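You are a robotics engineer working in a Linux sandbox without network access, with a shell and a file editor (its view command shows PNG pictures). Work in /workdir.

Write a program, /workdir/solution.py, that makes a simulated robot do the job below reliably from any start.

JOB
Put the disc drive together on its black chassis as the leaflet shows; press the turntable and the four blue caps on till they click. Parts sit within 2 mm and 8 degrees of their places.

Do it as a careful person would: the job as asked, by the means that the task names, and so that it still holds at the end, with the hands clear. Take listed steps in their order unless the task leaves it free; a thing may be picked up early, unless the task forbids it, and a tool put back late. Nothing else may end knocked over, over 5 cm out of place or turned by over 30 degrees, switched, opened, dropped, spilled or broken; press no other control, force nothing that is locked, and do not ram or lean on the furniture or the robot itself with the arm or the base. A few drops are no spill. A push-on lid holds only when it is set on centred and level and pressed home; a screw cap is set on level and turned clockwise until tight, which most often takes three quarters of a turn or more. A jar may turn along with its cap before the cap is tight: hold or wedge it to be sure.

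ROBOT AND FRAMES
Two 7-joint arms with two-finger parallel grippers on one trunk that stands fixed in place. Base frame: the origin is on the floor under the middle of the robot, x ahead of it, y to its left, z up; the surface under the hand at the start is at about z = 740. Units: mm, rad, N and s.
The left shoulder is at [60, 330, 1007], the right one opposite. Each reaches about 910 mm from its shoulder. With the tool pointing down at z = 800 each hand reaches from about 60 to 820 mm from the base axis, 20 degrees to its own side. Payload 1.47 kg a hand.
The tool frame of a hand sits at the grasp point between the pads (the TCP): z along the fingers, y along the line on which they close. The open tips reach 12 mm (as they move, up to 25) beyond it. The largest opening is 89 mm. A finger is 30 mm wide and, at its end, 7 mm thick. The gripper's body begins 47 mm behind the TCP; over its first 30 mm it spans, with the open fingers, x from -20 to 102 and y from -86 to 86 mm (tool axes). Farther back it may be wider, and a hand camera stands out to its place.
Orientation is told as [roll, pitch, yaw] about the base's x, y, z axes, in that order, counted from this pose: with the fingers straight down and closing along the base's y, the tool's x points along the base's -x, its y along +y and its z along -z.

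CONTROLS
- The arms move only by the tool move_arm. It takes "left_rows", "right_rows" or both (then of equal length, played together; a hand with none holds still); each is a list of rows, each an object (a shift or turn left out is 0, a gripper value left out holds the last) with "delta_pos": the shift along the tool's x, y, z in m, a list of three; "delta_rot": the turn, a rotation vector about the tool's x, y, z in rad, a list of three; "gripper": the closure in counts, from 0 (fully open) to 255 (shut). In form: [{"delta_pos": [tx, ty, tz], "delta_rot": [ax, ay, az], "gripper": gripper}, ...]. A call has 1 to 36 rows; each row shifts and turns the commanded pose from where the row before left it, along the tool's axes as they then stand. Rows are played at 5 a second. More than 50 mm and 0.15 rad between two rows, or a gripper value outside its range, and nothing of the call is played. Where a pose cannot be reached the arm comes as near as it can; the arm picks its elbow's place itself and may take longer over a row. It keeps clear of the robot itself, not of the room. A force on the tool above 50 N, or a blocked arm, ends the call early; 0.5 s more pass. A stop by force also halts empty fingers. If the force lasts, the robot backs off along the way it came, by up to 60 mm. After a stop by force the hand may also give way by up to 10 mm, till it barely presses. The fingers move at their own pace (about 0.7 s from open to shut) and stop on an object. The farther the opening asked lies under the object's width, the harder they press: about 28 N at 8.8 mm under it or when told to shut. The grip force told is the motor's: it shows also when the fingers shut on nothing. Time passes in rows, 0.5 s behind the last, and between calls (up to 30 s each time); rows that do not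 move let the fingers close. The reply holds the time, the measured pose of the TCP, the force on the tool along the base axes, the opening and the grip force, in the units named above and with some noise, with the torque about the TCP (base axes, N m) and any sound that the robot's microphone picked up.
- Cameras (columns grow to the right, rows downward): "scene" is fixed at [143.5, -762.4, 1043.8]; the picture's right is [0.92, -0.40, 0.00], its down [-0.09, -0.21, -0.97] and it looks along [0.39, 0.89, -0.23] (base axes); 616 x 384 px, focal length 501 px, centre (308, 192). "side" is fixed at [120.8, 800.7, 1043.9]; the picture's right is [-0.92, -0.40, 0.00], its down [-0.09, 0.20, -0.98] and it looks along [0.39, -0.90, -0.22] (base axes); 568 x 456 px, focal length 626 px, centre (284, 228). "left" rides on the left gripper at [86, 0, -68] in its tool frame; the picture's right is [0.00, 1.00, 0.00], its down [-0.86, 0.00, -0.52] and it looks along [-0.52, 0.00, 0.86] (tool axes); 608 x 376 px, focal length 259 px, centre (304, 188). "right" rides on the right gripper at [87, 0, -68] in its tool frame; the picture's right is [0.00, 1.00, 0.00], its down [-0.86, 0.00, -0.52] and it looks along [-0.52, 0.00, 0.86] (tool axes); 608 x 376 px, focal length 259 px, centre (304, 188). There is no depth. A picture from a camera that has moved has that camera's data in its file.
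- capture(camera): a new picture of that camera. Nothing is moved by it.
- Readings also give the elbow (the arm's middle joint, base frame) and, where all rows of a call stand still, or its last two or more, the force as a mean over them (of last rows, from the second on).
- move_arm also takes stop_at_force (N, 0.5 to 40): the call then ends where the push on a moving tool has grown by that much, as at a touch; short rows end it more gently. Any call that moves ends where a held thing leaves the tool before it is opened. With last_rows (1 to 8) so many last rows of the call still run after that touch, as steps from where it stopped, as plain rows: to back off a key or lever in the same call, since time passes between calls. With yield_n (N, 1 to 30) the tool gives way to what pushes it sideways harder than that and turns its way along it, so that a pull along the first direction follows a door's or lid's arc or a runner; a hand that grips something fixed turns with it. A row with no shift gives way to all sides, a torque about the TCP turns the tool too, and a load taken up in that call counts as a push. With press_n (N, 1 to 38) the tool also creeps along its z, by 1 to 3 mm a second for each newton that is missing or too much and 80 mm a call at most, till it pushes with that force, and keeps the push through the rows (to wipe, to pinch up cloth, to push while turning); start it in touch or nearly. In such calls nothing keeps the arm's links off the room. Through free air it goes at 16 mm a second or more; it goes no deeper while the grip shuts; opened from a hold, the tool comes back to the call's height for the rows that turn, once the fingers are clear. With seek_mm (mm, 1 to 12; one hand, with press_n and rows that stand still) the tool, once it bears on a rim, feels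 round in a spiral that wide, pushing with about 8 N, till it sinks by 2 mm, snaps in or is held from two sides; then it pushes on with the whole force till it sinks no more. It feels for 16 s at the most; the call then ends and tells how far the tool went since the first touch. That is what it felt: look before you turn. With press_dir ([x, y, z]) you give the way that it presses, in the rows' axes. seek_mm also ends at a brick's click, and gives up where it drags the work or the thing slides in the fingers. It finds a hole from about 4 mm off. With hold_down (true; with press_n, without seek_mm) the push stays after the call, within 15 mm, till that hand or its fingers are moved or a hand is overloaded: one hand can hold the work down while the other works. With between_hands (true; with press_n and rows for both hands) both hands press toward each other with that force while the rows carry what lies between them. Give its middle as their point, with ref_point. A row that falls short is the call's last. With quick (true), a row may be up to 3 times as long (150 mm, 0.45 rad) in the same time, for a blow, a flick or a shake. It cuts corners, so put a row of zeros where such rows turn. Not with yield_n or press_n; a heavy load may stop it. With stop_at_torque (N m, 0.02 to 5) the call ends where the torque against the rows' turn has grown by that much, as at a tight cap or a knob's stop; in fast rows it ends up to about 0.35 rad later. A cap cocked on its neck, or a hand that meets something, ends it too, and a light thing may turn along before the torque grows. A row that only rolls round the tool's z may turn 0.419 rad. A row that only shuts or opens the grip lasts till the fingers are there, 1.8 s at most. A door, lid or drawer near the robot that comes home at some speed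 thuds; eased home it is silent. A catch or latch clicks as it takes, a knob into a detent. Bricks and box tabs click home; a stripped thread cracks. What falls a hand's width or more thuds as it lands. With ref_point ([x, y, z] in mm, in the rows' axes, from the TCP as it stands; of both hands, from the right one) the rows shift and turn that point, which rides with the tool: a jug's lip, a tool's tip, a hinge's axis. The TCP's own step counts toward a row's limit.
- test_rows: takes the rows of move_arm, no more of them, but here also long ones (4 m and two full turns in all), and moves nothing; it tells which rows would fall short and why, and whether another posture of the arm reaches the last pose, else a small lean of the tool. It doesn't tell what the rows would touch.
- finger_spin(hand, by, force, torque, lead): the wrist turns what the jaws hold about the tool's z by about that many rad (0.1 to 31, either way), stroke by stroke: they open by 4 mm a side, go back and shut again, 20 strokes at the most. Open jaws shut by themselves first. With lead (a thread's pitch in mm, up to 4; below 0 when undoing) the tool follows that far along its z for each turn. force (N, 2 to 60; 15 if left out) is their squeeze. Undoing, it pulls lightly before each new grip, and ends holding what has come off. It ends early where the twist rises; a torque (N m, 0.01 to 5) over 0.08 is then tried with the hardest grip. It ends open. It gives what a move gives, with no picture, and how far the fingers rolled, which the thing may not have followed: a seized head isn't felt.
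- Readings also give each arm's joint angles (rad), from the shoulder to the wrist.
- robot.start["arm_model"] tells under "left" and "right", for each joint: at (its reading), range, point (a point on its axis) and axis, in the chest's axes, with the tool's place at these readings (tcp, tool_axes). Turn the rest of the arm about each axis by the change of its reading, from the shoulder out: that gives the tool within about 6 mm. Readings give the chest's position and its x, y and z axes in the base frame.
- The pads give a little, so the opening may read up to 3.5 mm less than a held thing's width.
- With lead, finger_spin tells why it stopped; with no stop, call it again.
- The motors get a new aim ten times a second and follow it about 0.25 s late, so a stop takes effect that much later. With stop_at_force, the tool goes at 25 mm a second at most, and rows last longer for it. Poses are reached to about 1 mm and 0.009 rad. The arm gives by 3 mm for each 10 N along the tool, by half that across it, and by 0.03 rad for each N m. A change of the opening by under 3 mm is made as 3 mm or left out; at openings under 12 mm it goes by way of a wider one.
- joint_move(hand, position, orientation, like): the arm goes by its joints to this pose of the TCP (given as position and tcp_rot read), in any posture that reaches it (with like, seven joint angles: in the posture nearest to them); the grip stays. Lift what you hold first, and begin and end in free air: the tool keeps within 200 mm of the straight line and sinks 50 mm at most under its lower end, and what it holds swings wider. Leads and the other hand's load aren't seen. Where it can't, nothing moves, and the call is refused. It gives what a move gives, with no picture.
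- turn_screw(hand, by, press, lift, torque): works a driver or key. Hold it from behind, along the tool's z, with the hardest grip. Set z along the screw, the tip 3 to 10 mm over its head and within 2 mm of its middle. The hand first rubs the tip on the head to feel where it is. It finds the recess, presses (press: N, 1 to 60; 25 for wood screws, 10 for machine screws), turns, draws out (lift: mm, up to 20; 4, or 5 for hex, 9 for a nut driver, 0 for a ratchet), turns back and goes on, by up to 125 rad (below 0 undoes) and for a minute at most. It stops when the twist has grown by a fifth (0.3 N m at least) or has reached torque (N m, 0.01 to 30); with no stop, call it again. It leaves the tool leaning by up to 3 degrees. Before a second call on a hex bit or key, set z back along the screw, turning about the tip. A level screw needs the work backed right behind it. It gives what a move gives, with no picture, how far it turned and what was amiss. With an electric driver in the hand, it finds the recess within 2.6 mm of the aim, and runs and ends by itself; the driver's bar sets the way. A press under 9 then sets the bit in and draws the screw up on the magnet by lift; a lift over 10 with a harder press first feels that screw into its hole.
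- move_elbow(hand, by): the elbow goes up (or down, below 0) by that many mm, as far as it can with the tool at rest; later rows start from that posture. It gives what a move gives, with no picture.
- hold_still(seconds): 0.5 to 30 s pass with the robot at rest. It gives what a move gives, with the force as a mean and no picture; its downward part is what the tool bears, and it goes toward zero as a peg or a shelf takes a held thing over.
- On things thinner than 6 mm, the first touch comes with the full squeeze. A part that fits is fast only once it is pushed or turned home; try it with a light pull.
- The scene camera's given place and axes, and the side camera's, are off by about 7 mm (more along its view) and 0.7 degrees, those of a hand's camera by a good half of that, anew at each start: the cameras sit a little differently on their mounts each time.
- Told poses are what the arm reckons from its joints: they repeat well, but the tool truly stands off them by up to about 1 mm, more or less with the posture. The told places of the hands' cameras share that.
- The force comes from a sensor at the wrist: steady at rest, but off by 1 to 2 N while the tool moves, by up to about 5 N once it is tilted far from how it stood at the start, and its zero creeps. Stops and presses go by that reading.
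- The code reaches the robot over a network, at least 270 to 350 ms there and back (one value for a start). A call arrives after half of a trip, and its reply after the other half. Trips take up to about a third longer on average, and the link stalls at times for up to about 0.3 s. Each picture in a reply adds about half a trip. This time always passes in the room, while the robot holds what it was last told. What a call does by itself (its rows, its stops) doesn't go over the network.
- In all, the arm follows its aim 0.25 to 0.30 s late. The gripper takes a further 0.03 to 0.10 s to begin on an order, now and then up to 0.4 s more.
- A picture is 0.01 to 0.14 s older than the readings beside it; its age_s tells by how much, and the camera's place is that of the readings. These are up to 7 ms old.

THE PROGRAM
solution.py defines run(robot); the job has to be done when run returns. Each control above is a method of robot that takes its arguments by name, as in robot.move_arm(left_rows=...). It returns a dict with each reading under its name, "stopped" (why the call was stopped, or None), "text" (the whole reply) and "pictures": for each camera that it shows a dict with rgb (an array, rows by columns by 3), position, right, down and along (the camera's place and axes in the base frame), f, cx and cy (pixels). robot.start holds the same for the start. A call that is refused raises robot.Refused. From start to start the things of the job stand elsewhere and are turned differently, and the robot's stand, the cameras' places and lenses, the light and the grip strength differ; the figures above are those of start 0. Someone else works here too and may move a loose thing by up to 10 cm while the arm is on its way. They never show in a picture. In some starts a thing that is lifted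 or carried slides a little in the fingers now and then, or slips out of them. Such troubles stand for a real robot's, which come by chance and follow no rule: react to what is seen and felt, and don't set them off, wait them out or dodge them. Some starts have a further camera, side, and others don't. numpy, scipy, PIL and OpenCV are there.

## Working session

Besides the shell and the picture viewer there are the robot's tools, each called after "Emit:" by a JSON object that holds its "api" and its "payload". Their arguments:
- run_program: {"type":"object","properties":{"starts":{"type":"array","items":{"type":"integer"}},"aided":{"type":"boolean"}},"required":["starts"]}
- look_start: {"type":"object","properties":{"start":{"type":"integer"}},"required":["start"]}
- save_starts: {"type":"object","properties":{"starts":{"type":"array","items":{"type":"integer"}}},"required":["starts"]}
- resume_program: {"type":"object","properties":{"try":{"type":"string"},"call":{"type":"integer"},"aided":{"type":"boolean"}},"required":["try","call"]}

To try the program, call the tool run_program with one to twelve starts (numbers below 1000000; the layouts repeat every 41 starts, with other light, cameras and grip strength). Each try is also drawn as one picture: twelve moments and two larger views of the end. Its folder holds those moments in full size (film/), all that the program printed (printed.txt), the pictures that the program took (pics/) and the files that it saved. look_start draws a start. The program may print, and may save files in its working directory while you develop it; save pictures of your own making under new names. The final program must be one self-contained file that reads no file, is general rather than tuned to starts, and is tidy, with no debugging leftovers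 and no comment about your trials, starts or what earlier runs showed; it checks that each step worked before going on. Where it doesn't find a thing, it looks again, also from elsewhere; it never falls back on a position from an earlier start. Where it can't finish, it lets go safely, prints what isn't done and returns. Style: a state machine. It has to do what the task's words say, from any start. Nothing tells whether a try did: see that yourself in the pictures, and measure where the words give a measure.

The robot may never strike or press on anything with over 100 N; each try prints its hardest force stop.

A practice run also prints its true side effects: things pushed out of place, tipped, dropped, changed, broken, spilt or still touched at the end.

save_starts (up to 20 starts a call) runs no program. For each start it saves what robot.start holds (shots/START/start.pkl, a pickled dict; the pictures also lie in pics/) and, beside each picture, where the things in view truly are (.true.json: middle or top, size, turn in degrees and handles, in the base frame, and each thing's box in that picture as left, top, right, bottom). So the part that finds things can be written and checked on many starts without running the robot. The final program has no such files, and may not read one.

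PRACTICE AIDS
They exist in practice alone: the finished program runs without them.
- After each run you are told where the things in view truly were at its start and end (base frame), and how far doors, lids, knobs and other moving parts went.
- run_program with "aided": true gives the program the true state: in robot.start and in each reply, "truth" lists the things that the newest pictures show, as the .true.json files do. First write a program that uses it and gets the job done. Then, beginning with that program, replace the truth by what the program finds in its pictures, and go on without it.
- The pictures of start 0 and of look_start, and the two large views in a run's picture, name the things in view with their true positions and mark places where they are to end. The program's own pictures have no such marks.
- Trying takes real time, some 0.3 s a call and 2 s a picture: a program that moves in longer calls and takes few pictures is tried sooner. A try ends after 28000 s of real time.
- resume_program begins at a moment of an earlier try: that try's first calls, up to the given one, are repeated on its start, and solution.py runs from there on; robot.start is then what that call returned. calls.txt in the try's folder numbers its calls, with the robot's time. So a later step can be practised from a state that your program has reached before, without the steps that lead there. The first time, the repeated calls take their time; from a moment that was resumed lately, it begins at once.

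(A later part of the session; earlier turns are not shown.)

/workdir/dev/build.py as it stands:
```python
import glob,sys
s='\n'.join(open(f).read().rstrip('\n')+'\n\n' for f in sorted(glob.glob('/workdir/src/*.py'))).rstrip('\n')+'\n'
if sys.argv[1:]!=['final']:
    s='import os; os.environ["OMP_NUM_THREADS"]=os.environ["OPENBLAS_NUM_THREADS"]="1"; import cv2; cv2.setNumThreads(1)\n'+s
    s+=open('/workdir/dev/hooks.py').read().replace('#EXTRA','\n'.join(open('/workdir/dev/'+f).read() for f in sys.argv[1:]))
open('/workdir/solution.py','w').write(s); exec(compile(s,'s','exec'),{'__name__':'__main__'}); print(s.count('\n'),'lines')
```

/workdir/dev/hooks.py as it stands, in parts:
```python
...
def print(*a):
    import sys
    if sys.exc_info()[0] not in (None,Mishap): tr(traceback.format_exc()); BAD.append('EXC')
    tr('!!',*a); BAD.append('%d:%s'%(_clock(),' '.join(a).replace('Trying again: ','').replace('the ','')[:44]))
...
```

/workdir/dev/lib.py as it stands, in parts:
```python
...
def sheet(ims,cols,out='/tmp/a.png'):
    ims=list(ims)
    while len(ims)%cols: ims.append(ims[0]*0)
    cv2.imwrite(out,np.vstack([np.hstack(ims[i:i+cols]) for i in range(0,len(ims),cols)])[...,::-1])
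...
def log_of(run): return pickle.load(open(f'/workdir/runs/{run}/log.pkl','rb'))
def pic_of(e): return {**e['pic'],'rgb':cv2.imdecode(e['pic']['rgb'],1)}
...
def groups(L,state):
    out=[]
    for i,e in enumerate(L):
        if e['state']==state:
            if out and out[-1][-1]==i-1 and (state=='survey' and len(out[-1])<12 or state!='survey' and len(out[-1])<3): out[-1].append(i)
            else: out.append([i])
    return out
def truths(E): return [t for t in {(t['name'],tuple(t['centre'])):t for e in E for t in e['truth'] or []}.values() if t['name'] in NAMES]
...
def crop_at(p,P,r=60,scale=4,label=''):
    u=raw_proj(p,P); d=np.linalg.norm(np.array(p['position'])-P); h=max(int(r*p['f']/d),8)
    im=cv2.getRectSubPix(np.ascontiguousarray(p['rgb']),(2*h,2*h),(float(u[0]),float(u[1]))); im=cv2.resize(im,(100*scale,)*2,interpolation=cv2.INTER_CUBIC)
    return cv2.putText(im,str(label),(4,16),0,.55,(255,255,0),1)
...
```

Emit:
{"api": "run_program", "payload": {"starts": [370,373,374,376,382,383,384,391,393,394,398,400], "aided": true}}

```text
start 370: the program ran to its end; ended at 7117 s after 3809 calls; force stops 0; side effects: none; picture: runs/024_start370/film.png
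truly, at the start (base frame, mm): rubber damper middle [496.0, 300.0, 754.0], turned -43.0 degrees; rubber damper middle [812.0, 24.0, 746.0], turned 145.0 degrees; rubber damper middle [605.0, 100.0, 754.0], turned -91.0 degrees; rubber damper middle [548.0, -33.0, 754.0], turned 30.0 degrees; steel deck middle [748.0, 265.0, 763.0], turned -53.0 degrees; spindle motor middle [677.0, -119.0, 760.0], turned 141.0 degrees; feed motor middle [564.0, -343.0, 757.0], turned -35.0 degrees; small gear middle [564.0, -84.0, 754.0], turned -118.0 degrees; large gear middle [472.0, -292.0, 746.0], turned 138.0 degrees; laser sled middle [618.0, -151.0, 756.0], turned 21.0 degrees; retaining cap middle [470.0, 191.0, 746.0], turned 179.0 degrees; retaining cap middle [495.0, -147.0, 754.0], turned -156.0 degrees; retaining cap middle [722.0, -180.0, 754.0], turned 7.0 degrees; retaining cap middle [624.0, -305.0, 754.0], turned 148.0 degrees; turntable middle [575.0, 17.0, 754.0], turned -113.0 degrees; green antistatic board middle [641.0, 0.0, 747.0], turned -90.0 degrees
truly, at the end (base frame, mm): rubber damper middle [721.0, -58.0, 758.0], turned -74.0 degrees; rubber damper middle [639.0, -58.0, 758.0], turned 112.0 degrees; rubber damper middle [722.0, 52.0, 758.0], turned -81.0 degrees; rubber damper middle [639.0, 52.0, 758.0], turned 45.0 degrees; steel deck middle [681.0, -2.0, 774.0], turned -90.0 degrees; spindle motor middle [664.0, 2.0, 777.0], turned 63.0 degrees; feed motor middle [564.0, -343.0, 757.0], turned -35.0 degrees; small gear middle [564.0, -84.0, 754.0], turned -118.0 degrees; large gear middle [472.0, -292.0, 746.0], turned 138.0 degrees; laser sled middle [618.0, -151.0, 756.0], turned 21.0 degrees; retaining cap middle [470.0, 191.0, 746.0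], turned 179.0 degrees; retaining cap middle [495.0, -147.0, 754.0], turned -156.0 degrees; retaining cap middle [722.0, -180.0, 754.0], turned 7.0 degrees; retaining cap middle [624.0, -305.0, 754.0], turned 148.0 degrees; turntable middle [575.0, 17.0, 754.0], turned -113.0 degrees; yellow duster middle [685.0, -565.0, 762.0], its own corners [[738.0, -509.0, 741.0], [783.0, -594.0, 743.0], [653.0, -532.0, 792.0], [633.0, -489.0, 741.0]], 20% lying open
121:damper is not where it was.|EXC|176:need at least one array to concatenate.|443:damper slid in fingers.|601:TEST drop spindle motor.|..79..|7117:Not done: spindle motor, feed motor, sled, s real 12910 cpu 4733

start 373: the program ran to its end; ended at 1815 s after 1115 calls; force stops 0; side effects: none; picture: runs/024_start373/film.png
truly, at the start (base frame, mm): rubber damper middle [580.0, 187.0, 754.0], turned -5.0 degrees; rubber damper middle [612.0, 223.0, 754.0], turned -177.0 degrees; rubber damper middle [559.0, 151.0, 754.0], turned -74.0 degrees; rubber damper middle [375.0, 101.0, 754.0], turned -13.0 degrees; steel deck middle [490.0, 319.0, 763.0], turned 87.0 degrees; spindle motor middle [624.0, 57.0, 760.0], turned 109.0 degrees; feed motor middle [411.0, -293.0, 757.0], turned -128.0 degrees; small gear middle [445.0, 179.0, 754.0], turned -30.0 degrees; large gear middle [366.0, 149.0, 754.0], turned -98.0 degrees; laser sled middle [639.0, -78.0, 756.0], turned -38.0 degrees; retaining cap middle [323.0, -214.0, 746.0], turned -23.0 degrees; retaining cap middle [654.0, -150.0, 746.0], turned -109.0 degrees; retaining cap middle [475.0, -102.0, 754.0], turned 12.0 degrees; retaining cap middle [437.0, 110.0, 754.0], turned -83.0 degrees; turntable middle [547.0, -209.0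, 754.0], turned -26.0 degrees; green antistatic board middle [491.0, 50.0, 747.0], turned -90.0 degrees
truly, at the end (base frame, mm): rubber damper middle [494.0, 107.0, 758.0], turned -7.0 degrees; rubber damper middle [494.0, -3.0, 758.0], turned 143.0 degrees; rubber damper middle [576.0, 107.0, 758.0], turned -70.0 degrees; rubber damper middle [576.0, -3.0, 758.0], turned -10.0 degrees; steel deck middle [536.0, 52.0, 774.0], turned -90.0 degrees; spindle motor middle [540.0, 85.0, 778.0], turned 110.0 degrees; feed motor middle [505.0, 80.0, 775.0], turned -55.0 degrees; small gear middle [503.0, 62.0, 779.0], turned -37.0 degrees; large gear middle [507.0, 40.0, 779.0], turned -100.0 degrees; laser sled middle [540.0, 29.0, 776.0], turned 91.0 degrees; retaining cap middle [576.0, -3.0, 772.0], turned 97.0 degrees; retaining cap middle [494.0, -3.0, 772.0], turned -146.0 degrees; retaining cap middle [576.0, 107.0, 772.0], turned 14.0 degrees; retaining cap middle [494.0, 107.0, 772.0], turned -75.0 degrees; turntable middle [540.0, 85.0, 788.0], turned -2.0 degrees; yellow duster middle [535.0, -514.0, 762.0], its own corners [[588.0, -459.0, 741.0], [633.0, -544.0, 743.0], [503.0, -482.0, 792.0], [483.0, -439.0, 741.0]], 20% lying open
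283:damper is not where it was.|571:TEST drop feed motor.|untangled|861:TEST drop sled.|EXC|..8..|1814:The drive is assembled. real 3975 cpu 413

start 374: the program ran to its end; ended at 1690 s after 1043 calls; force stops 0; side effects: none; picture: runs/024_start374/film.png
truly, at the start (base frame, mm): rubber damper middle [357.0, 105.0, 754.0], turned -24.0 degrees; rubber damper middle [435.0, 114.0, 754.0], turned 120.0 degrees; rubber damper middle [321.0, 327.0, 746.0], turned 163.0 degrees; rubber damper middle [483.0, -127.0, 754.0], turned 77.0 degrees; steel deck middle [519.0, 323.0, 764.0], turned -60.0 degrees; spindle motor middle [430.0, -76.0, 760.0], turned -66.0 degrees; feed motor middle [584.0, -83.0, 757.0], turned 114.0 degrees; small gear middle [352.0, -287.0, 754.0], turned -104.0 degrees; large gear middle [582.0, 167.0, 754.0], turned -128.0 degrees; laser sled middle [396.0, 8.0, 756.0], turned 39.0 degrees; retaining cap middle [535.0, -294.0, 754.0], turned -143.0 degrees; retaining cap middle [406.0, -238.0, 754.0], turned 71.0 degrees; retaining cap middle [345.0, -33.0, 754.0], turned 5.0 degrees; retaining cap middle [366.0, -222.0, 754.0], turned -111.0 degrees; turntable middle [511.0, -240.0, 754.0], turned 158.0 degrees; green antistatic board middle [491.0, 50.0, 747.0], turned -90.0 degrees
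truly, at the end (base frame, mm): rubber damper middle [576.0, 106.0, 758.0], turned -2.0 degrees; rubber damper middle [494.0, 106.0, 758.0], turned 121.0 degrees; rubber damper middle [577.0, -3.0, 758.0], turned 128.0 degrees; rubber damper middle [494.0, -4.0, 758.0], turned 82.0 degrees; steel deck middle [535.0, 51.0, 774.0], turned -90.0 degrees; spindle motor middle [539.0, 85.0, 778.0], turned -46.0 degrees; feed motor middle [505.0, 79.0, 775.0], turned 117.0 degrees; small gear middle [502.0, 62.0, 779.0], turned -81.0 degrees; large gear middle [506.0, 39.0, 779.0], turned -144.0 degrees; laser sled middle [540.0, 29.0, 776.0], turned 90.0 degrees; retaining cap middle [494.0, -4.0, 772.0], turned -123.0 degrees; retaining cap middle [576.0, 106.0, 772.0], turned 41.0 degrees; retaining cap middle [494.0, 106.0, 772.0], turned 9.0 degrees; retaining cap middle [576.0, -4.0, 772.0], turned -99.0 degrees; turntable middle [539.0, 85.0, 788.0], turned -169.0 degrees; yellow duster middle [535.0, -514.0, 762.0], its own corners [[588.0, -459.0, 741.0], [633.0, -544.0, 743.0], [503.0, -482.0, 792.0], [483.0, -439.0, 741.0]], 20% lying open
481:TEST drop feed motor.|827:TEST drop large gear.|917:large gear is not where it was.|1467:TEST drop cap.|1690:The drive is assembled. real 3973 cpu 443

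start 376: the program ran to its end; ended at 1789 s after 1066 calls; force stops 0; side effects: none; picture: runs/024_start376/film.png
truly, at the start (base frame, mm): rubber damper middle [388.0, 162.0, 754.0], turned -105.0 degrees; rubber damper middle [710.0, 36.0, 746.0], turned 166.0 degrees; rubber damper middle [579.0, -242.0, 754.0], turned 48.0 degrees; rubber damper middle [394.0, 213.0, 754.0], turned 27.0 degrees; steel deck middle [593.0, 152.0, 765.0], turned 91.0 degrees; spindle motor middle [372.0, -298.0, 752.0], turned 21.0 degrees; feed motor middle [502.0, -265.0, 757.0], turned -167.0 degrees; small gear middle [416.0, 9.0, 754.0], turned -112.0 degrees; large gear middle [463.0, -424.0, 754.0], turned 156.0 degrees; laser sled middle [488.0, -329.0, 756.0], turned 178.0 degrees; retaining cap middle [645.0, -214.0, 754.0], turned -35.0 degrees; retaining cap middle [447.0, -98.0, 754.0], turned 164.0 degrees; retaining cap middle [452.0, -179.0, 754.0], turned -147.0 degrees; retaining cap middle [596.0, -382.0, 754.0], turned 126.0 degrees; turntable middle [657.0, -282.0, 754.0], turned 21.0 degrees; green antistatic board middle [541.0, -100.0, 747.0], turned -90.0 degrees
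truly, at the end (base frame, mm): rubber damper middle [626.0, -45.0, 758.0], turned -112.0 degrees; rubber damper middle [544.0, -45.0, 758.0], turned 141.0 degrees; rubber damper middle [544.0, -155.0, 758.0], turned -32.0 degrees; rubber damper middle [626.0, -155.0, 758.0], turned -96.0 degrees; steel deck middle [585.0, -100.0, 774.0], turned -90.0 degrees; spindle motor middle [589.0, -66.0, 778.0], turned 44.0 degrees; feed motor middle [554.0, -72.0, 775.0], turned -154.0 degrees; small gear middle [552.0, -89.0, 779.0], turned -127.0 degrees; large gear middle [556.0, -111.0, 779.0], turned -139.0 degrees; laser sled middle [589.0, -121.0, 776.0], turned -90.0 degrees; retaining cap middle [544.0, -155.0, 772.0], turned -33.0 degrees; retaining cap middle [625.0, -45.0, 772.0], turned 156.0 degrees; retaining cap middle [626.0, -155.0, 772.0], turned -158.0 degrees; retaining cap middle [543.0, -45.0, 772.0], turned 11.0 degrees; turntable middle [589.0, -66.0, 788.0], turned 40.0 degrees; yellow duster middle [585.0, -664.0, 762.0], its own corners [[638.0, -609.0, 741.0], [683.0, -694.0, 743.0], [553.0, -632.0, 792.0], [533.0, -589.0, 741.0]], 20% lying open
189:TEST drop damper.|577:stopped in row 5 (right hand): held thing le|986:TEST drop large gear.|1440:TEST drop cap.|1789:The drive is assembled. real 4040 cpu 484

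start 382: the simulator could not run this start; take another

start 383: the program ran to its end; ended at 5948 s after 3221 calls; force stops 0; side effects: none; picture: runs/024_start383/film.png
truly, at the start (base frame, mm): rubber damper middle [724.0, 38.0, 754.0], turned -66.0 degrees; rubber damper middle [422.0, 199.0, 746.0], turned -102.0 degrees; rubber damper middle [546.0, 342.0, 754.0], turned -179.0 degrees; rubber damper middle [722.0, 132.0, 754.0], turned -96.0 degrees; steel deck middle [689.0, 267.0, 764.0], turned 0.0 degrees; spindle motor middle [424.0, -48.0, 756.0], turned 117.0 degrees; feed motor middle [459.0, -112.0, 757.0], turned 36.0 degrees; small gear middle [482.0, 86.0, 754.0], turned -134.0 degrees; large gear middle [473.0, -57.0, 754.0], turned -103.0 degrees; laser sled middle [705.0, -211.0, 756.0], turned 9.0 degrees; retaining cap middle [733.0, -362.0, 746.0], turned 173.0 degrees; retaining cap middle [742.0, -252.0, 754.0], turned 89.0 degrees; retaining cap middle [544.0, -363.0, 746.0], turned 68.0 degrees; retaining cap middle [530.0, -311.0, 754.0], turned 61.0 degrees; turntable middle [505.0, -5.0, 754.0], turned 159.0 degrees; green antistatic board middle [591.0, 0.0, 747.0], turned -90.0 degrees
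truly, at the end (base frame, mm): rubber damper middle [672.0, 55.0, 758.0], turned -64.0 degrees; rubber damper middle [672.0, -55.0, 758.0], turned -136.0 degrees; rubber damper middle [590.0, -55.0, 758.0], turned 145.0 degrees; rubber damper middle [590.0, 55.0, 758.0], turned -61.0 degrees; steel deck middle [631.0, 0.0, 774.0], turned -90.0 degrees; spindle motor middle [626.0, 75.0, 772.0], turned 162.0 degrees; feed motor middle [459.0, -112.0, 757.0], turned 36.0 degrees; small gear middle [482.0, 86.0, 754.0], turned -134.0 degrees; large gear middle [473.0, -57.0, 754.0], turned -103.0 degrees; laser sled middle [705.0, -211.0, 756.0], turned 9.0 degrees; retaining cap middle [733.0, -362.0, 746.0], turned 173.0 degrees; retaining cap middle [742.0, -252.0, 754.0], turned 89.0 degrees; retaining cap middle [544.0, -363.0, 746.0], turned 68.0 degrees; retaining cap middle [530.0, -311.0, 754.0], turned 61.0 degrees; turntable middle [505.0, -5.0, 754.0], turned 159.0 degrees; yellow duster middle [635.0, -565.0, 762.0], its own corners [[688.0, -509.0, 741.0], [733.0, -594.0, 743.0], [603.0, -532.0, 792.0], [583.0, -489.0, 741.0]], 20% lying open
453:TEST drop spindle motor.|592:spindle motor can't be gripped as it lies.|682:spindle motor is not where it was.|771:spindle motor is not where it was.|939:spindle motor can't be gripped as it lies.|..42..|5947:Not done: spindle motor, feed motor, sled, s real 11938 cpu 4289

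start 384: the program ran to its end; ended at 2596 s after 1500 calls; force stops 0; side effects: none; picture: runs/024_start384/film.png
truly, at the start (base frame, mm): rubber damper middle [473.0, 226.0, 746.0], turned -141.0 degrees; rubber damper middle [722.0, 153.0, 754.0], turned -82.0 degrees; rubber damper middle [573.0, 187.0, 754.0], turned -54.0 degrees; rubber damper middle [709.0, -82.0, 754.0], turned 24.0 degrees; steel deck middle [559.0, 358.0, 758.0], turned 115.0 degrees; spindle motor middle [578.0, 72.0, 760.0], turned -57.0 degrees; feed motor middle [604.0, -283.0, 757.0], turned 100.0 degrees; small gear middle [560.0, -135.0, 754.0], turned 108.0 degrees; large gear middle [808.0, 103.0, 746.0], turned 152.0 degrees; laser sled middle [527.0, -226.0, 756.0], turned 31.0 degrees; retaining cap middle [780.0, 35.0, 754.0], turned 172.0 degrees; retaining cap middle [744.0, -107.0, 754.0], turned 131.0 degrees; retaining cap middle [783.0, -83.0, 754.0], turned -17.0 degrees; retaining cap middle [596.0, -27.0, 754.0], turned -144.0 degrees; turntable middle [533.0, -298.0, 754.0], turned -101.0 degrees; green antistatic board middle [641.0, 50.0, 747.0], turned -90.0 degrees
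truly, at the end (base frame, mm): rubber damper middle [726.0, -4.0, 758.0], turned -150.0 degrees; rubber damper middle [644.0, 105.0, 758.0], turned -87.0 degrees; rubber damper middle [726.0, 105.0, 758.0], turned -59.0 degrees; rubber damper middle [644.0, -5.0, 758.0], turned 32.0 degrees; steel deck middle [685.0, 50.0, 774.0], turned -90.0 degrees; spindle motor middle [689.0, 85.0, 778.0], turned -59.0 degrees; feed motor middle [655.0, 78.0, 775.0], turned 122.0 degrees; small gear middle [653.0, 61.0, 779.0], turned 118.0 degrees; large gear middle [656.0, 38.0, 779.0], turned 129.0 degrees; laser sled middle [689.0, 28.0, 776.0], turned 89.0 degrees; retaining cap middle [644.0, 105.0, 772.0], turned -107.0 degrees; retaining cap middle [726.0, -4.0, 772.0], turned 128.0 degrees; retaining cap middle [644.0, -5.0, 772.0], turned 16.0 degrees; retaining cap middle [726.0, 106.0, 772.0], turned -101.0 degrees; turntable middle [689.0, 85.0, 788.0], turned -61.0 degrees; yellow duster middle [685.0, -515.0, 762.0], its own corners [[738.0, -459.0, 741.0], [783.0, -544.0, 743.0], [653.0, -482.0, 792.0], [633.0, -439.0, 741.0]], 20% lying open
420:TEST drop spindle motor.|529:spindle motor is not where it was.|616:spindle motor is not where it was.|929:TEST drop sled.|1384:TEST drop cap.|..14..|2595:The drive is assembled. real 5210 cpu 674

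start 391: the program ran to its end; ended at 2101 s after 1181 calls; force stops 0; side effects: none; picture: runs/024_start391/film.png
truly, at the start (base frame, mm): rubber damper middle [709.0, 65.0, 746.0], turned 29.0 degrees; rubber damper middle [555.0, 292.0, 754.0], turned 27.0 degrees; rubber damper middle [479.0, 260.0, 754.0], turned 42.0 degrees; rubber damper middle [440.0, 9.0, 754.0], turned -132.0 degrees; steel deck middle [627.0, 179.0, 765.0], turned -118.0 degrees; spindle motor middle [518.0, -198.0, 760.0], turned 13.0 degrees; feed motor middle [418.0, -364.0, 749.0], turned -14.0 degrees; small gear middle [657.0, -184.0, 754.0], turned 80.0 degrees; large gear middle [450.0, -124.0, 754.0], turned 121.0 degrees; laser sled middle [370.0, -244.0, 753.0], turned 83.0 degrees; retaining cap middle [408.0, -146.0, 754.0], turned -108.0 degrees; retaining cap middle [502.0, -322.0, 754.0], turned -46.0 degrees; retaining cap middle [677.0, -328.0, 754.0], turned 59.0 degrees; retaining cap middle [465.0, -183.0, 754.0], turned -102.0 degrees; turntable middle [532.0, -250.0, 754.0], turned 57.0 degrees; green antistatic board middle [541.0, 0.0, 747.0], turned -90.0 degrees
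truly, at the end (base frame, mm): rubber damper middle [544.0, -53.0, 758.0], turned 12.0 degrees; rubber damper middle [626.0, 57.0, 758.0], turned 29.0 degrees; rubber damper middle [626.0, -53.0, 758.0], turned 25.0 degrees; rubber damper middle [544.0, 56.0, 758.0], turned -127.0 degrees; steel deck middle [585.0, 1.0, 774.0], turned -90.0 degrees; spindle motor middle [589.0, 35.0, 778.0], turned 24.0 degrees; feed motor middle [554.0, 29.0, 775.0], turned -17.0 degrees; small gear middle [552.0, 12.0, 779.0], turned 130.0 degrees; large gear middle [556.0, -11.0, 779.0], turned 134.0 degrees; laser sled middle [590.0, -22.0, 776.0], turned 91.0 degrees; retaining cap middle [626.0, -53.0, 772.0], turned -109.0 degrees; retaining cap middle [544.0, 56.0, 772.0], turned -54.0 degrees; retaining cap middle [544.0, -54.0, 772.0], turned 89.0 degrees; retaining cap middle [626.0, 57.0, 772.0], turned -88.0 degrees; turntable middle [589.0, 35.0, 788.0], turned 84.0 degrees; yellow duster middle [585.0, -564.0, 762.0], its own corners [[638.0, -508.0, 741.0], [683.0, -594.0, 743.0], [553.0, -532.0, 792.0], [533.0, -489.0, 741.0]], 20% lying open
498:TEST drop feed motor.|967:TEST drop large gear.|1058:large gear is not where it was.|1451:small gear is not where it was.|untangled|..7..|2100:The drive is assembled. real 4683 cpu 602

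start 393: the program ran to its end; ended at 1538 s after 953 calls; force stops 0; side effects: none; picture: runs/024_start393/film.png
truly, at the start (base frame, mm): rubber damper middle [455.0, 187.0, 754.0], turned 59.0 degrees; rubber damper middle [689.0, 185.0, 754.0], turned -174.0 degrees; rubber damper middle [441.0, -132.0, 754.0], turned -6.0 degrees; rubber damper middle [587.0, 7.0, 754.0], turned 134.0 degrees; steel deck middle [704.0, 75.0, 762.0], turned 105.0 degrees; spindle motor middle [722.0, -325.0, 760.0], turned -62.0 degrees; feed motor middle [743.0, -272.0, 757.0], turned -178.0 degrees; small gear middle [607.0, -323.0, 754.0], turned 142.0 degrees; large gear middle [477.0, -232.0, 754.0], turned 28.0 degrees; laser sled middle [482.0, -301.0, 756.0], turned -96.0 degrees; retaining cap middle [515.0, -259.0, 754.0], turned -47.0 degrees; retaining cap middle [437.0, 52.0, 754.0], turned 20.0 degrees; retaining cap middle [558.0, -323.0, 754.0], turned -113.0 degrees; retaining cap middle [420.0, -271.0, 746.0], turned 148.0 degrees; turntable middle [676.0, -432.0, 754.0], turned -73.0 degrees; green antistatic board middle [591.0, -100.0, 747.0], turned -90.0 degrees
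truly, at the end (base frame, mm): rubber damper middle [676.0, -152.0, 758.0], turned 13.0 degrees; rubber damper middle [594.0, -152.0, 758.0], turned 138.0 degrees; rubber damper middle [676.0, -42.0, 758.0], turned -10.0 degrees; rubber damper middle [594.0, -43.0, 758.0], turned 122.0 degrees; steel deck middle [635.0, -98.0, 774.0], turned -90.0 degrees; spindle motor middle [639.0, -64.0, 778.0], turned -42.0 degrees; feed motor middle [605.0, -69.0, 775.0], turned -149.0 degrees; small gear middle [603.0, -86.0, 779.0], turned 171.0 degrees; large gear middle [606.0, -109.0, 779.0], turned 37.0 degrees; laser sled middle [639.0, -120.0, 776.0], turned -90.0 degrees; retaining cap middle [676.0, -43.0, 772.0], turned -70.0 degrees; retaining cap middle [594.0, -152.0, 772.0], turned -12.0 degrees; retaining cap middle [594.0, -42.0, 772.0], turned -87.0 degrees; retaining cap middle [676.0, -153.0, 772.0], turned -139.0 degrees; turntable middle [639.0, -64.0, 788.0], turned -41.0 degrees; yellow duster middle [635.0, -665.0, 762.0], its own corners [[688.0, -609.0, 741.0], [733.0, -694.0, 743.0], [603.0, -632.0, 792.0], [583.0, -589.0, 741.0]], 20% lying open
313:TEST drop damper.|777:TEST drop sled.|1170:TEST drop cap.|1538:The drive is assembled. real 3452 cpu 323

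start 394: the program ran to its end; ended at 6919 s after 2925 calls; force stops 0; side effects: none; picture: runs/024_start394/film.png
truly, at the start (base frame, mm): rubber damper middle [361.0, 286.0, 754.0], turned 82.0 degrees; rubber damper middle [536.0, 56.0, 754.0], turned 135.0 degrees; rubber damper middle [493.0, -187.0, 754.0], turned 149.0 degrees; rubber damper middle [662.0, 95.0, 746.0], turned 44.0 degrees; steel deck middle [545.0, 237.0, 763.0], turned 81.0 degrees; spindle motor middle [527.0, -412.0, 756.0], turned 57.0 degrees; feed motor middle [581.0, -216.0, 757.0], turned -26.0 degrees; small gear middle [323.0, 99.0, 746.0], turned 129.0 degrees; large gear middle [382.0, -179.0, 754.0], turned 151.0 degrees; laser sled middle [628.0, -356.0, 756.0], turned -52.0 degrees; retaining cap middle [657.0, -42.0, 746.0], turned -46.0 degrees; retaining cap middle [371.0, -78.0, 754.0], turned 168.0 degrees; retaining cap middle [538.0, -189.0, 754.0], turned -107.0 degrees; retaining cap middle [569.0, -165.0, 754.0], turned 162.0 degrees; turntable middle [429.0, -372.0, 754.0], turned -74.0 degrees; green antistatic board middle [491.0, -50.0, 747.0], turned -90.0 degrees
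truly, at the end (base frame, mm): rubber damper middle [576.0, -103.0, 758.0], turned 50.0 degrees; rubber damper middle [576.0, 7.0, 758.0], turned 129.0 degrees; rubber damper middle [493.0, -102.0, 758.0], turned 154.0 degrees; rubber damper middle [494.0, 8.0, 758.0], turned 29.0 degrees; steel deck middle [535.0, -48.0, 774.0], turned -91.0 degrees; spindle motor middle [539.0, -14.0, 778.0], turned 148.0 degrees; feed motor middle [505.0, -20.0, 775.0], turned -11.0 degrees; small gear middle [502.0, -37.0, 779.0], turned -163.0 degrees; large gear middle [506.0, -59.0, 779.0], turned 165.0 degrees; laser sled middle [539.0, -69.0, 776.0], turned -90.0 degrees; retaining cap middle [494.0, 8.0, 772.0], turned 123.0 degrees; retaining cap middle [576.0, -103.0, 772.0], turned 159.0 degrees; retaining cap middle [516.0, -6.0, 772.0], turned -102.0 degrees; retaining cap middle [576.0, 7.0, 772.0], turned 176.0 degrees; turntable middle [539.0, -14.0, 788.0], turned -29.0 degrees; yellow duster middle [535.0, -614.0, 762.0], its own corners [[588.0, -559.0, 741.0], [633.0, -644.0, 743.0], [503.0, -582.0, 792.0], [483.0, -539.0, 741.0]], 20% lying open
317:no damper is in sight.|588:spindle motor is not where it was.|806:TEST drop spindle motor.|989:spindle motor is not where it was.|1475:TEST drop sled.|..45..|6918:Not done: cap. real 10498 cpu 1913

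start 398: the program ran to its end; ended at 5472 s after 3218 calls; force stops 0; side effects: none; picture: runs/024_start398/film.png
truly, at the start (base frame, mm): rubber damper middle [568.0, 223.0, 754.0], turned -58.0 degrees; rubber damper middle [455.0, 298.0, 754.0], turned -173.0 degrees; rubber damper middle [441.0, 39.0, 754.0], turned 63.0 degrees; rubber damper middle [632.0, -37.0, 754.0], turned 165.0 degrees; steel deck middle [504.0, 418.0, 758.0], turned -162.0 degrees; spindle motor middle [464.0, 145.0, 760.0], turned 43.0 degrees; feed motor middle [651.0, -82.0, 757.0], turned -124.0 degrees; small gear middle [761.0, 143.0, 746.0], turned 13.0 degrees; large gear middle [553.0, -118.0, 754.0], turned -117.0 degrees; laser sled middle [594.0, -229.0, 756.0], turned -90.0 degrees; retaining cap middle [453.0, -213.0, 754.0], turned -158.0 degrees; retaining cap middle [634.0, -213.0, 754.0], turned 142.0 degrees; retaining cap middle [595.0, -50.0, 754.0], turned 32.0 degrees; retaining cap middle [448.0, -247.0, 754.0], turned 180.0 degrees; turntable middle [723.0, 230.0, 754.0], turned -119.0 degrees; yellow duster middle [635.0, -464.0, 762.0], its own corners [[688.0, -408.0, 741.0], [733.0, -494.0, 743.0], [603.0, -432.0, 792.0], [583.0, -389.0, 741.0]], 20% lying open
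truly, at the end (base frame, mm): rubber damper middle [592.0, 157.0, 758.0], turned -62.0 degrees; rubber damper middle [673.0, 47.0, 758.0], turned 165.0 degrees; rubber damper middle [590.0, 47.0, 758.0], turned 76.0 degrees; rubber damper middle [674.0, 156.0, 758.0], turned -165.0 degrees; steel deck middle [482.0, 9.0, 758.0], turned -101.0 degrees; spindle motor middle [493.0, 41.0, 762.0], turned 32.0 degrees; feed motor middle [469.0, 33.0, 761.0], turned -121.0 degrees; small gear middle [463.0, 19.0, 759.0], turned -129.0 degrees; large gear middle [451.0, 2.0, 763.0], turned -112.0 degrees; laser sled middle [482.0, -14.0, 760.0], turned -100.0 degrees; retaining cap middle [453.0, -213.0, 754.0], turned -158.0 degrees; retaining cap middle [634.0, -213.0, 754.0], turned 142.0 degrees; retaining cap middle [595.0, -50.0, 754.0], turned 32.0 degrees; retaining cap middle [448.0, -247.0, 754.0], turned 180.0 degrees; turntable middle [612.0, 186.0, 759.0], turned -168.0 degrees; yellow duster middle [635.0, -464.0, 762.0], its own corners [[688.0, -408.0, 741.0], [733.0, -494.0, 743.0], [603.0, -432.0, 792.0], [583.0, -389.0, 741.0]], 20% lying open
untangled|156:damper slid in fingers.|204:damper slid in fingers.|299:TEST drop damper.|551:damper is not where it was.|..62..|5471:Not done: turntable, cap, cap, cap, cap. real 8153 cpu 1375

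start 400: the program ran to its end; ended at 6114 s after 3256 calls; force stops 0; side effects: none; picture: runs/024_start400/film.png
truly, at the start (base frame, mm): rubber damper middle [371.0, 95.0, 746.0], turned -136.0 degrees; rubber damper middle [443.0, -113.0, 754.0], turned -26.0 degrees; rubber damper middle [491.0, 104.0, 754.0], turned -14.0 degrees; rubber damper middle [562.0, 84.0, 754.0], turned -29.0 degrees; steel deck middle [501.0, 292.0, 758.0], turned 11.0 degrees; spindle motor middle [708.0, -85.0, 756.0], turned 146.0 degrees; feed motor middle [400.0, -220.0, 757.0], turned -54.0 degrees; small gear middle [403.0, -306.0, 754.0], turned 142.0 degrees; large gear middle [484.0, -114.0, 754.0], turned 135.0 degrees; laser sled middle [392.0, -89.0, 756.0], turned -142.0 degrees; retaining cap middle [628.0, -182.0, 754.0], turned -92.0 degrees; retaining cap middle [625.0, -261.0, 754.0], turned -129.0 degrees; retaining cap middle [582.0, -258.0, 754.0], turned 53.0 degrees; retaining cap middle [500.0, -211.0, 754.0], turned -79.0 degrees; turntable middle [682.0, -412.0, 750.0], turned -8.0 degrees; drive chassis middle [581.0, -50.0, 761.0], turned -90.0 degrees
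truly, at the end (base frame, mm): rubber damper middle [625.0, -104.0, 758.0], turned -158.0 degrees; rubber damper middle [542.0, -103.0, 758.0], turned -10.0 degrees; rubber damper middle [626.0, 6.0, 758.0], turned -8.0 degrees; rubber damper middle [544.0, 7.0, 758.0], turned -38.0 degrees; steel deck middle [584.0, -49.0, 774.0], turned -91.0 degrees; spindle motor middle [589.0, -15.0, 778.0], turned 139.0 degrees; feed motor middle [554.0, -21.0, 775.0], turned -70.0 degrees; small gear middle [552.0, -38.0, 779.0], turned 153.0 degrees; large gear middle [555.0, -60.0, 779.0], turned 131.0 degrees; laser sled middle [588.0, -71.0, 776.0], turned -91.0 degrees; retaining cap middle [625.0, 6.0, 772.0], turned -70.0 degrees; retaining cap middle [543.0, 7.0, 772.0], turned -108.0 degrees; retaining cap middle [588.0, -39.0, 775.0], turned 83.0 degrees; retaining cap middle [624.0, -104.0, 772.0], turned -72.0 degrees; turntable middle [589.0, -15.0, 788.0], turned 44.0 degrees; yellow duster middle [585.0, -614.0, 762.0], its own corners [[638.0, -559.0, 741.0], [683.0, -644.0, 743.0], [553.0, -582.0, 792.0], [533.0, -539.0, 741.0]], 20% lying open
untangled|539:TEST drop feed motor.|902:TEST drop large gear.|1041:large gear is not where it was.|1198:large gear is not where it was.|..48..|6113:Not done: cap. real 10818 cpu 2816
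```

```bash
cd /workdir; python dev/build.py final; for s in 370 373 383 384 391 394 398 400; do echo "== $s"; grep '^!!' runs/024_start$s/trace.txt | sed 's/!! Trying again: //; s/the //g' | cut -c1-60 | uniq -c | awk '{$1=$1};1' | head -24 | tr '\n' ';'; echo; done; grep -B1 -A22 Traceback runs/024_start370/trace.txt | grep -E 'line|Error' | head -12;  grep -B1 -A32 Traceback runs/024_start373/trace.txt | grep -E 'line|Error|Refused' | head -12
```

```text
1711 lines
== 370
1 damper is not where it was.;1 need at least one array to concatenate.;1 damper slid in fingers.;1 TEST drop spindle motor.;1 need at least one array to concatenate.;1 spindle motor can't be gripped as it lies.;2 spindle motor is not where it was.;1 spindle motor can't be gripped as it lies.;1 need at least one array to concatenate.;2 spindle motor can't be gripped as it lies.;1 need at least one array to concatenate.;1 spindle motor is not where it was.;1 spindle motor can't be gripped as it lies.;1 need at least one array to concatenate.;1 spindle motor is not where it was.;1 spindle motor can't be gripped as it lies.;1 need at least one array to concatenate.;1 spindle motor is not where it was.;1 spindle motor can't be gripped as it lies.;1 need at least one array to concatenate.;1 spindle motor is not where it was.;1 spindle motor can't be gripped as it lies.;1 need at least one array to concatenate.;1 spindle motor can't be gripped as it lies.;
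== 373
1 damper is not where it was.;1 TEST drop feed motor.;1 TEST drop sled.;1 need at least one array to concatenate.;1 TEST drop cap.;1 !! The drive is assembled.;
== 383
1 TEST drop spindle motor.;1 spindle motor can't be gripped as it lies.;2 spindle motor is not where it was.;1 spindle motor can't be gripped as it lies.;1 spindle motor is not where it was.;1 spindle motor can't be gripped as it lies.;2 spindle motor is not where it was.;2 spindle motor can't be gripped as it lies.;1 spindle motor is not where it was.;2 spindle motor can't be gripped as it lies.;1 spindle motor is not where it was.;2 spindle motor can't be gripped as it lies.;1 spindle motor is not where it was.;2 spindle motor can't be gripped as it lies.;1 spindle motor is not where it was.;2 spindle motor can't be gripped as it lies.;1 spindle motor is not where it was.;2 spindle motor can't be gripped as it lies.;1 spindle motor is not where it was.;4 spindle motor can't be gripped as it lies.;2 spindle motor is not where it was.;2 spindle motor can't be gripped as it lies.;1 spindle motor is not where it was.;2 spindle motor can't be gripped as it lies.;
== 384
1 TEST drop spindle motor.;2 spindle motor is not where it was.;1 TEST drop sled.;1 TEST drop cap.;7 cap can't be gripped as it lies.;1 arm fell short.;1 !! The drive is assembled.;
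== 391
1 TEST drop feed motor.;1 TEST drop large gear.;1 large gear is not where it was.;1 small gear is not where it was.;1 TEST drop cap.;1 !! The drive is assembled.;
== 394
1 no damper is in sight.;1 spindle motor is not where it was.;1 TEST drop spindle motor.;1 spindle motor is not where it was.;1 TEST drop sled.;1 TEST drop cap.;1 need at least one array to concatenate.;36 cap can't be gripped as it lies.;1 !! Not done: cap.;
== 398
2 damper slid in fingers.;1 TEST drop damper.;1 damper is not where it was.;1 TEST drop small gear.;1 fingers missed small gear.;1 small gear is not where it was.;1 no small gear is in sight.;1 small gear is not where it was.;1 no small gear is in sight.;1 TEST drop turntable.;4 turntable is not where it was.;45 chassis is not where it was.;1 !! Not done: turntable, cap, cap, cap, cap.;
== 400
1 TEST drop feed motor.;1 TEST drop large gear.;4 large gear is not where it was.;1 no large gear is in sight.;2 large gear is not where it was.;1 TEST drop cap.;36 cap can't be gripped as it lies.;1 !! Not done: cap.;
  File "solution.py", line 1357, in run
  File "solution.py", line 1727, in <lambda>
  File "solution.py", line 1762, in f
  File "solution.py", line 1484, in survey
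  File "solution.py", line 1727, in <lambda>
  File "solution.py", line 1774, in _stock
  File "solution.py", line 898, in take_stock
  File "solution.py", line 911, in find_parts
  File "solution.py", line 758, in identify
  File "solution.py", line 1357, in run
  File "solution.py", line 1727, in <lambda>
  File "solution.py", line 1762, in f
  File "solution.py", line 1357, in run
  File "solution.py", line 1727, in <lambda>
  File "solution.py", line 1762, in f
  File "solution.py", line 1484, in survey
  File "solution.py", line 1727, in <lambda>
  File "solution.py", line 1774, in _stock
  File "solution.py", line 898, in take_stock
  File "solution.py", line 911, in find_parts
  File "solution.py", line 758, in identify
  File "solution.py", line 533, in refine
    slopes = np.vstack([np.c_[o.slopes(middle) @ basis, (o.push * (o.points - middle)).sum(1)] for o in outlines])
```

```bash
cd /workdir; rm -f /tmp/a.png; python - <<'E'
exec(open('dev/lib.py').read())
ims=[]
for s,name in ((370,'spindle motor'),(383,'spindle motor'),(394,None),(400,None)):
    L=log_of(f'024_start{s}'); G=[g for g in groups(L,'examine') if len(g)==3]
    P={370:[664,2,777.],383:[626,75,772.],394:[516,-6,772.],400:[588,-39,775.]}[s]; P=np.array(P)
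    G=[g for g in G if L[g[0]]['thing'] and np.linalg.norm(L[g[0]]['thing'][1][:3,3]-P)<25]
    g=G[-1]
    t=min(truths([L[i] for i in g]),key=lambda t:np.linalg.norm(t['centre']-P)); print(s,len(G),g,t)
    ims+=[crop_at(pic_of(L[i]),P,50,4,f'{s} #{i}') for i in g]
sheet(ims,3)
E
```

```text
370 1 [98, 99, 100] {'name': 'steel deck', 'centre': [681.0, -2.0, 774.0], 'size': [128.0, 98.0, 20.0], 'yaw': -90.0, 'tilt': 0, 'foot_top_z': [764.0, 784.0]}Traceback (most recent call last):
  File "<stdin>", line 7, in <module>
IndexError: list index out of range
```

View /tmp/a.png

```text
The path /tmp/a.png does not exist. Please provide a valid path.
```

```bash
cd /workdir; ls; wc -l src/*
```

```text
dev
pics
runs
shots
solution.py
src
start0
trace.txt
  105 src/a_head.py
  132 src/b_shapes.py
  116 src/c_models.py
  215 src/d_vision.py
  212 src/e_find.py
  209 src/f_bench.py
  189 src/g_arm.py
  143 src/h_plan.py
  380 src/i_job.py
 1701 total
```

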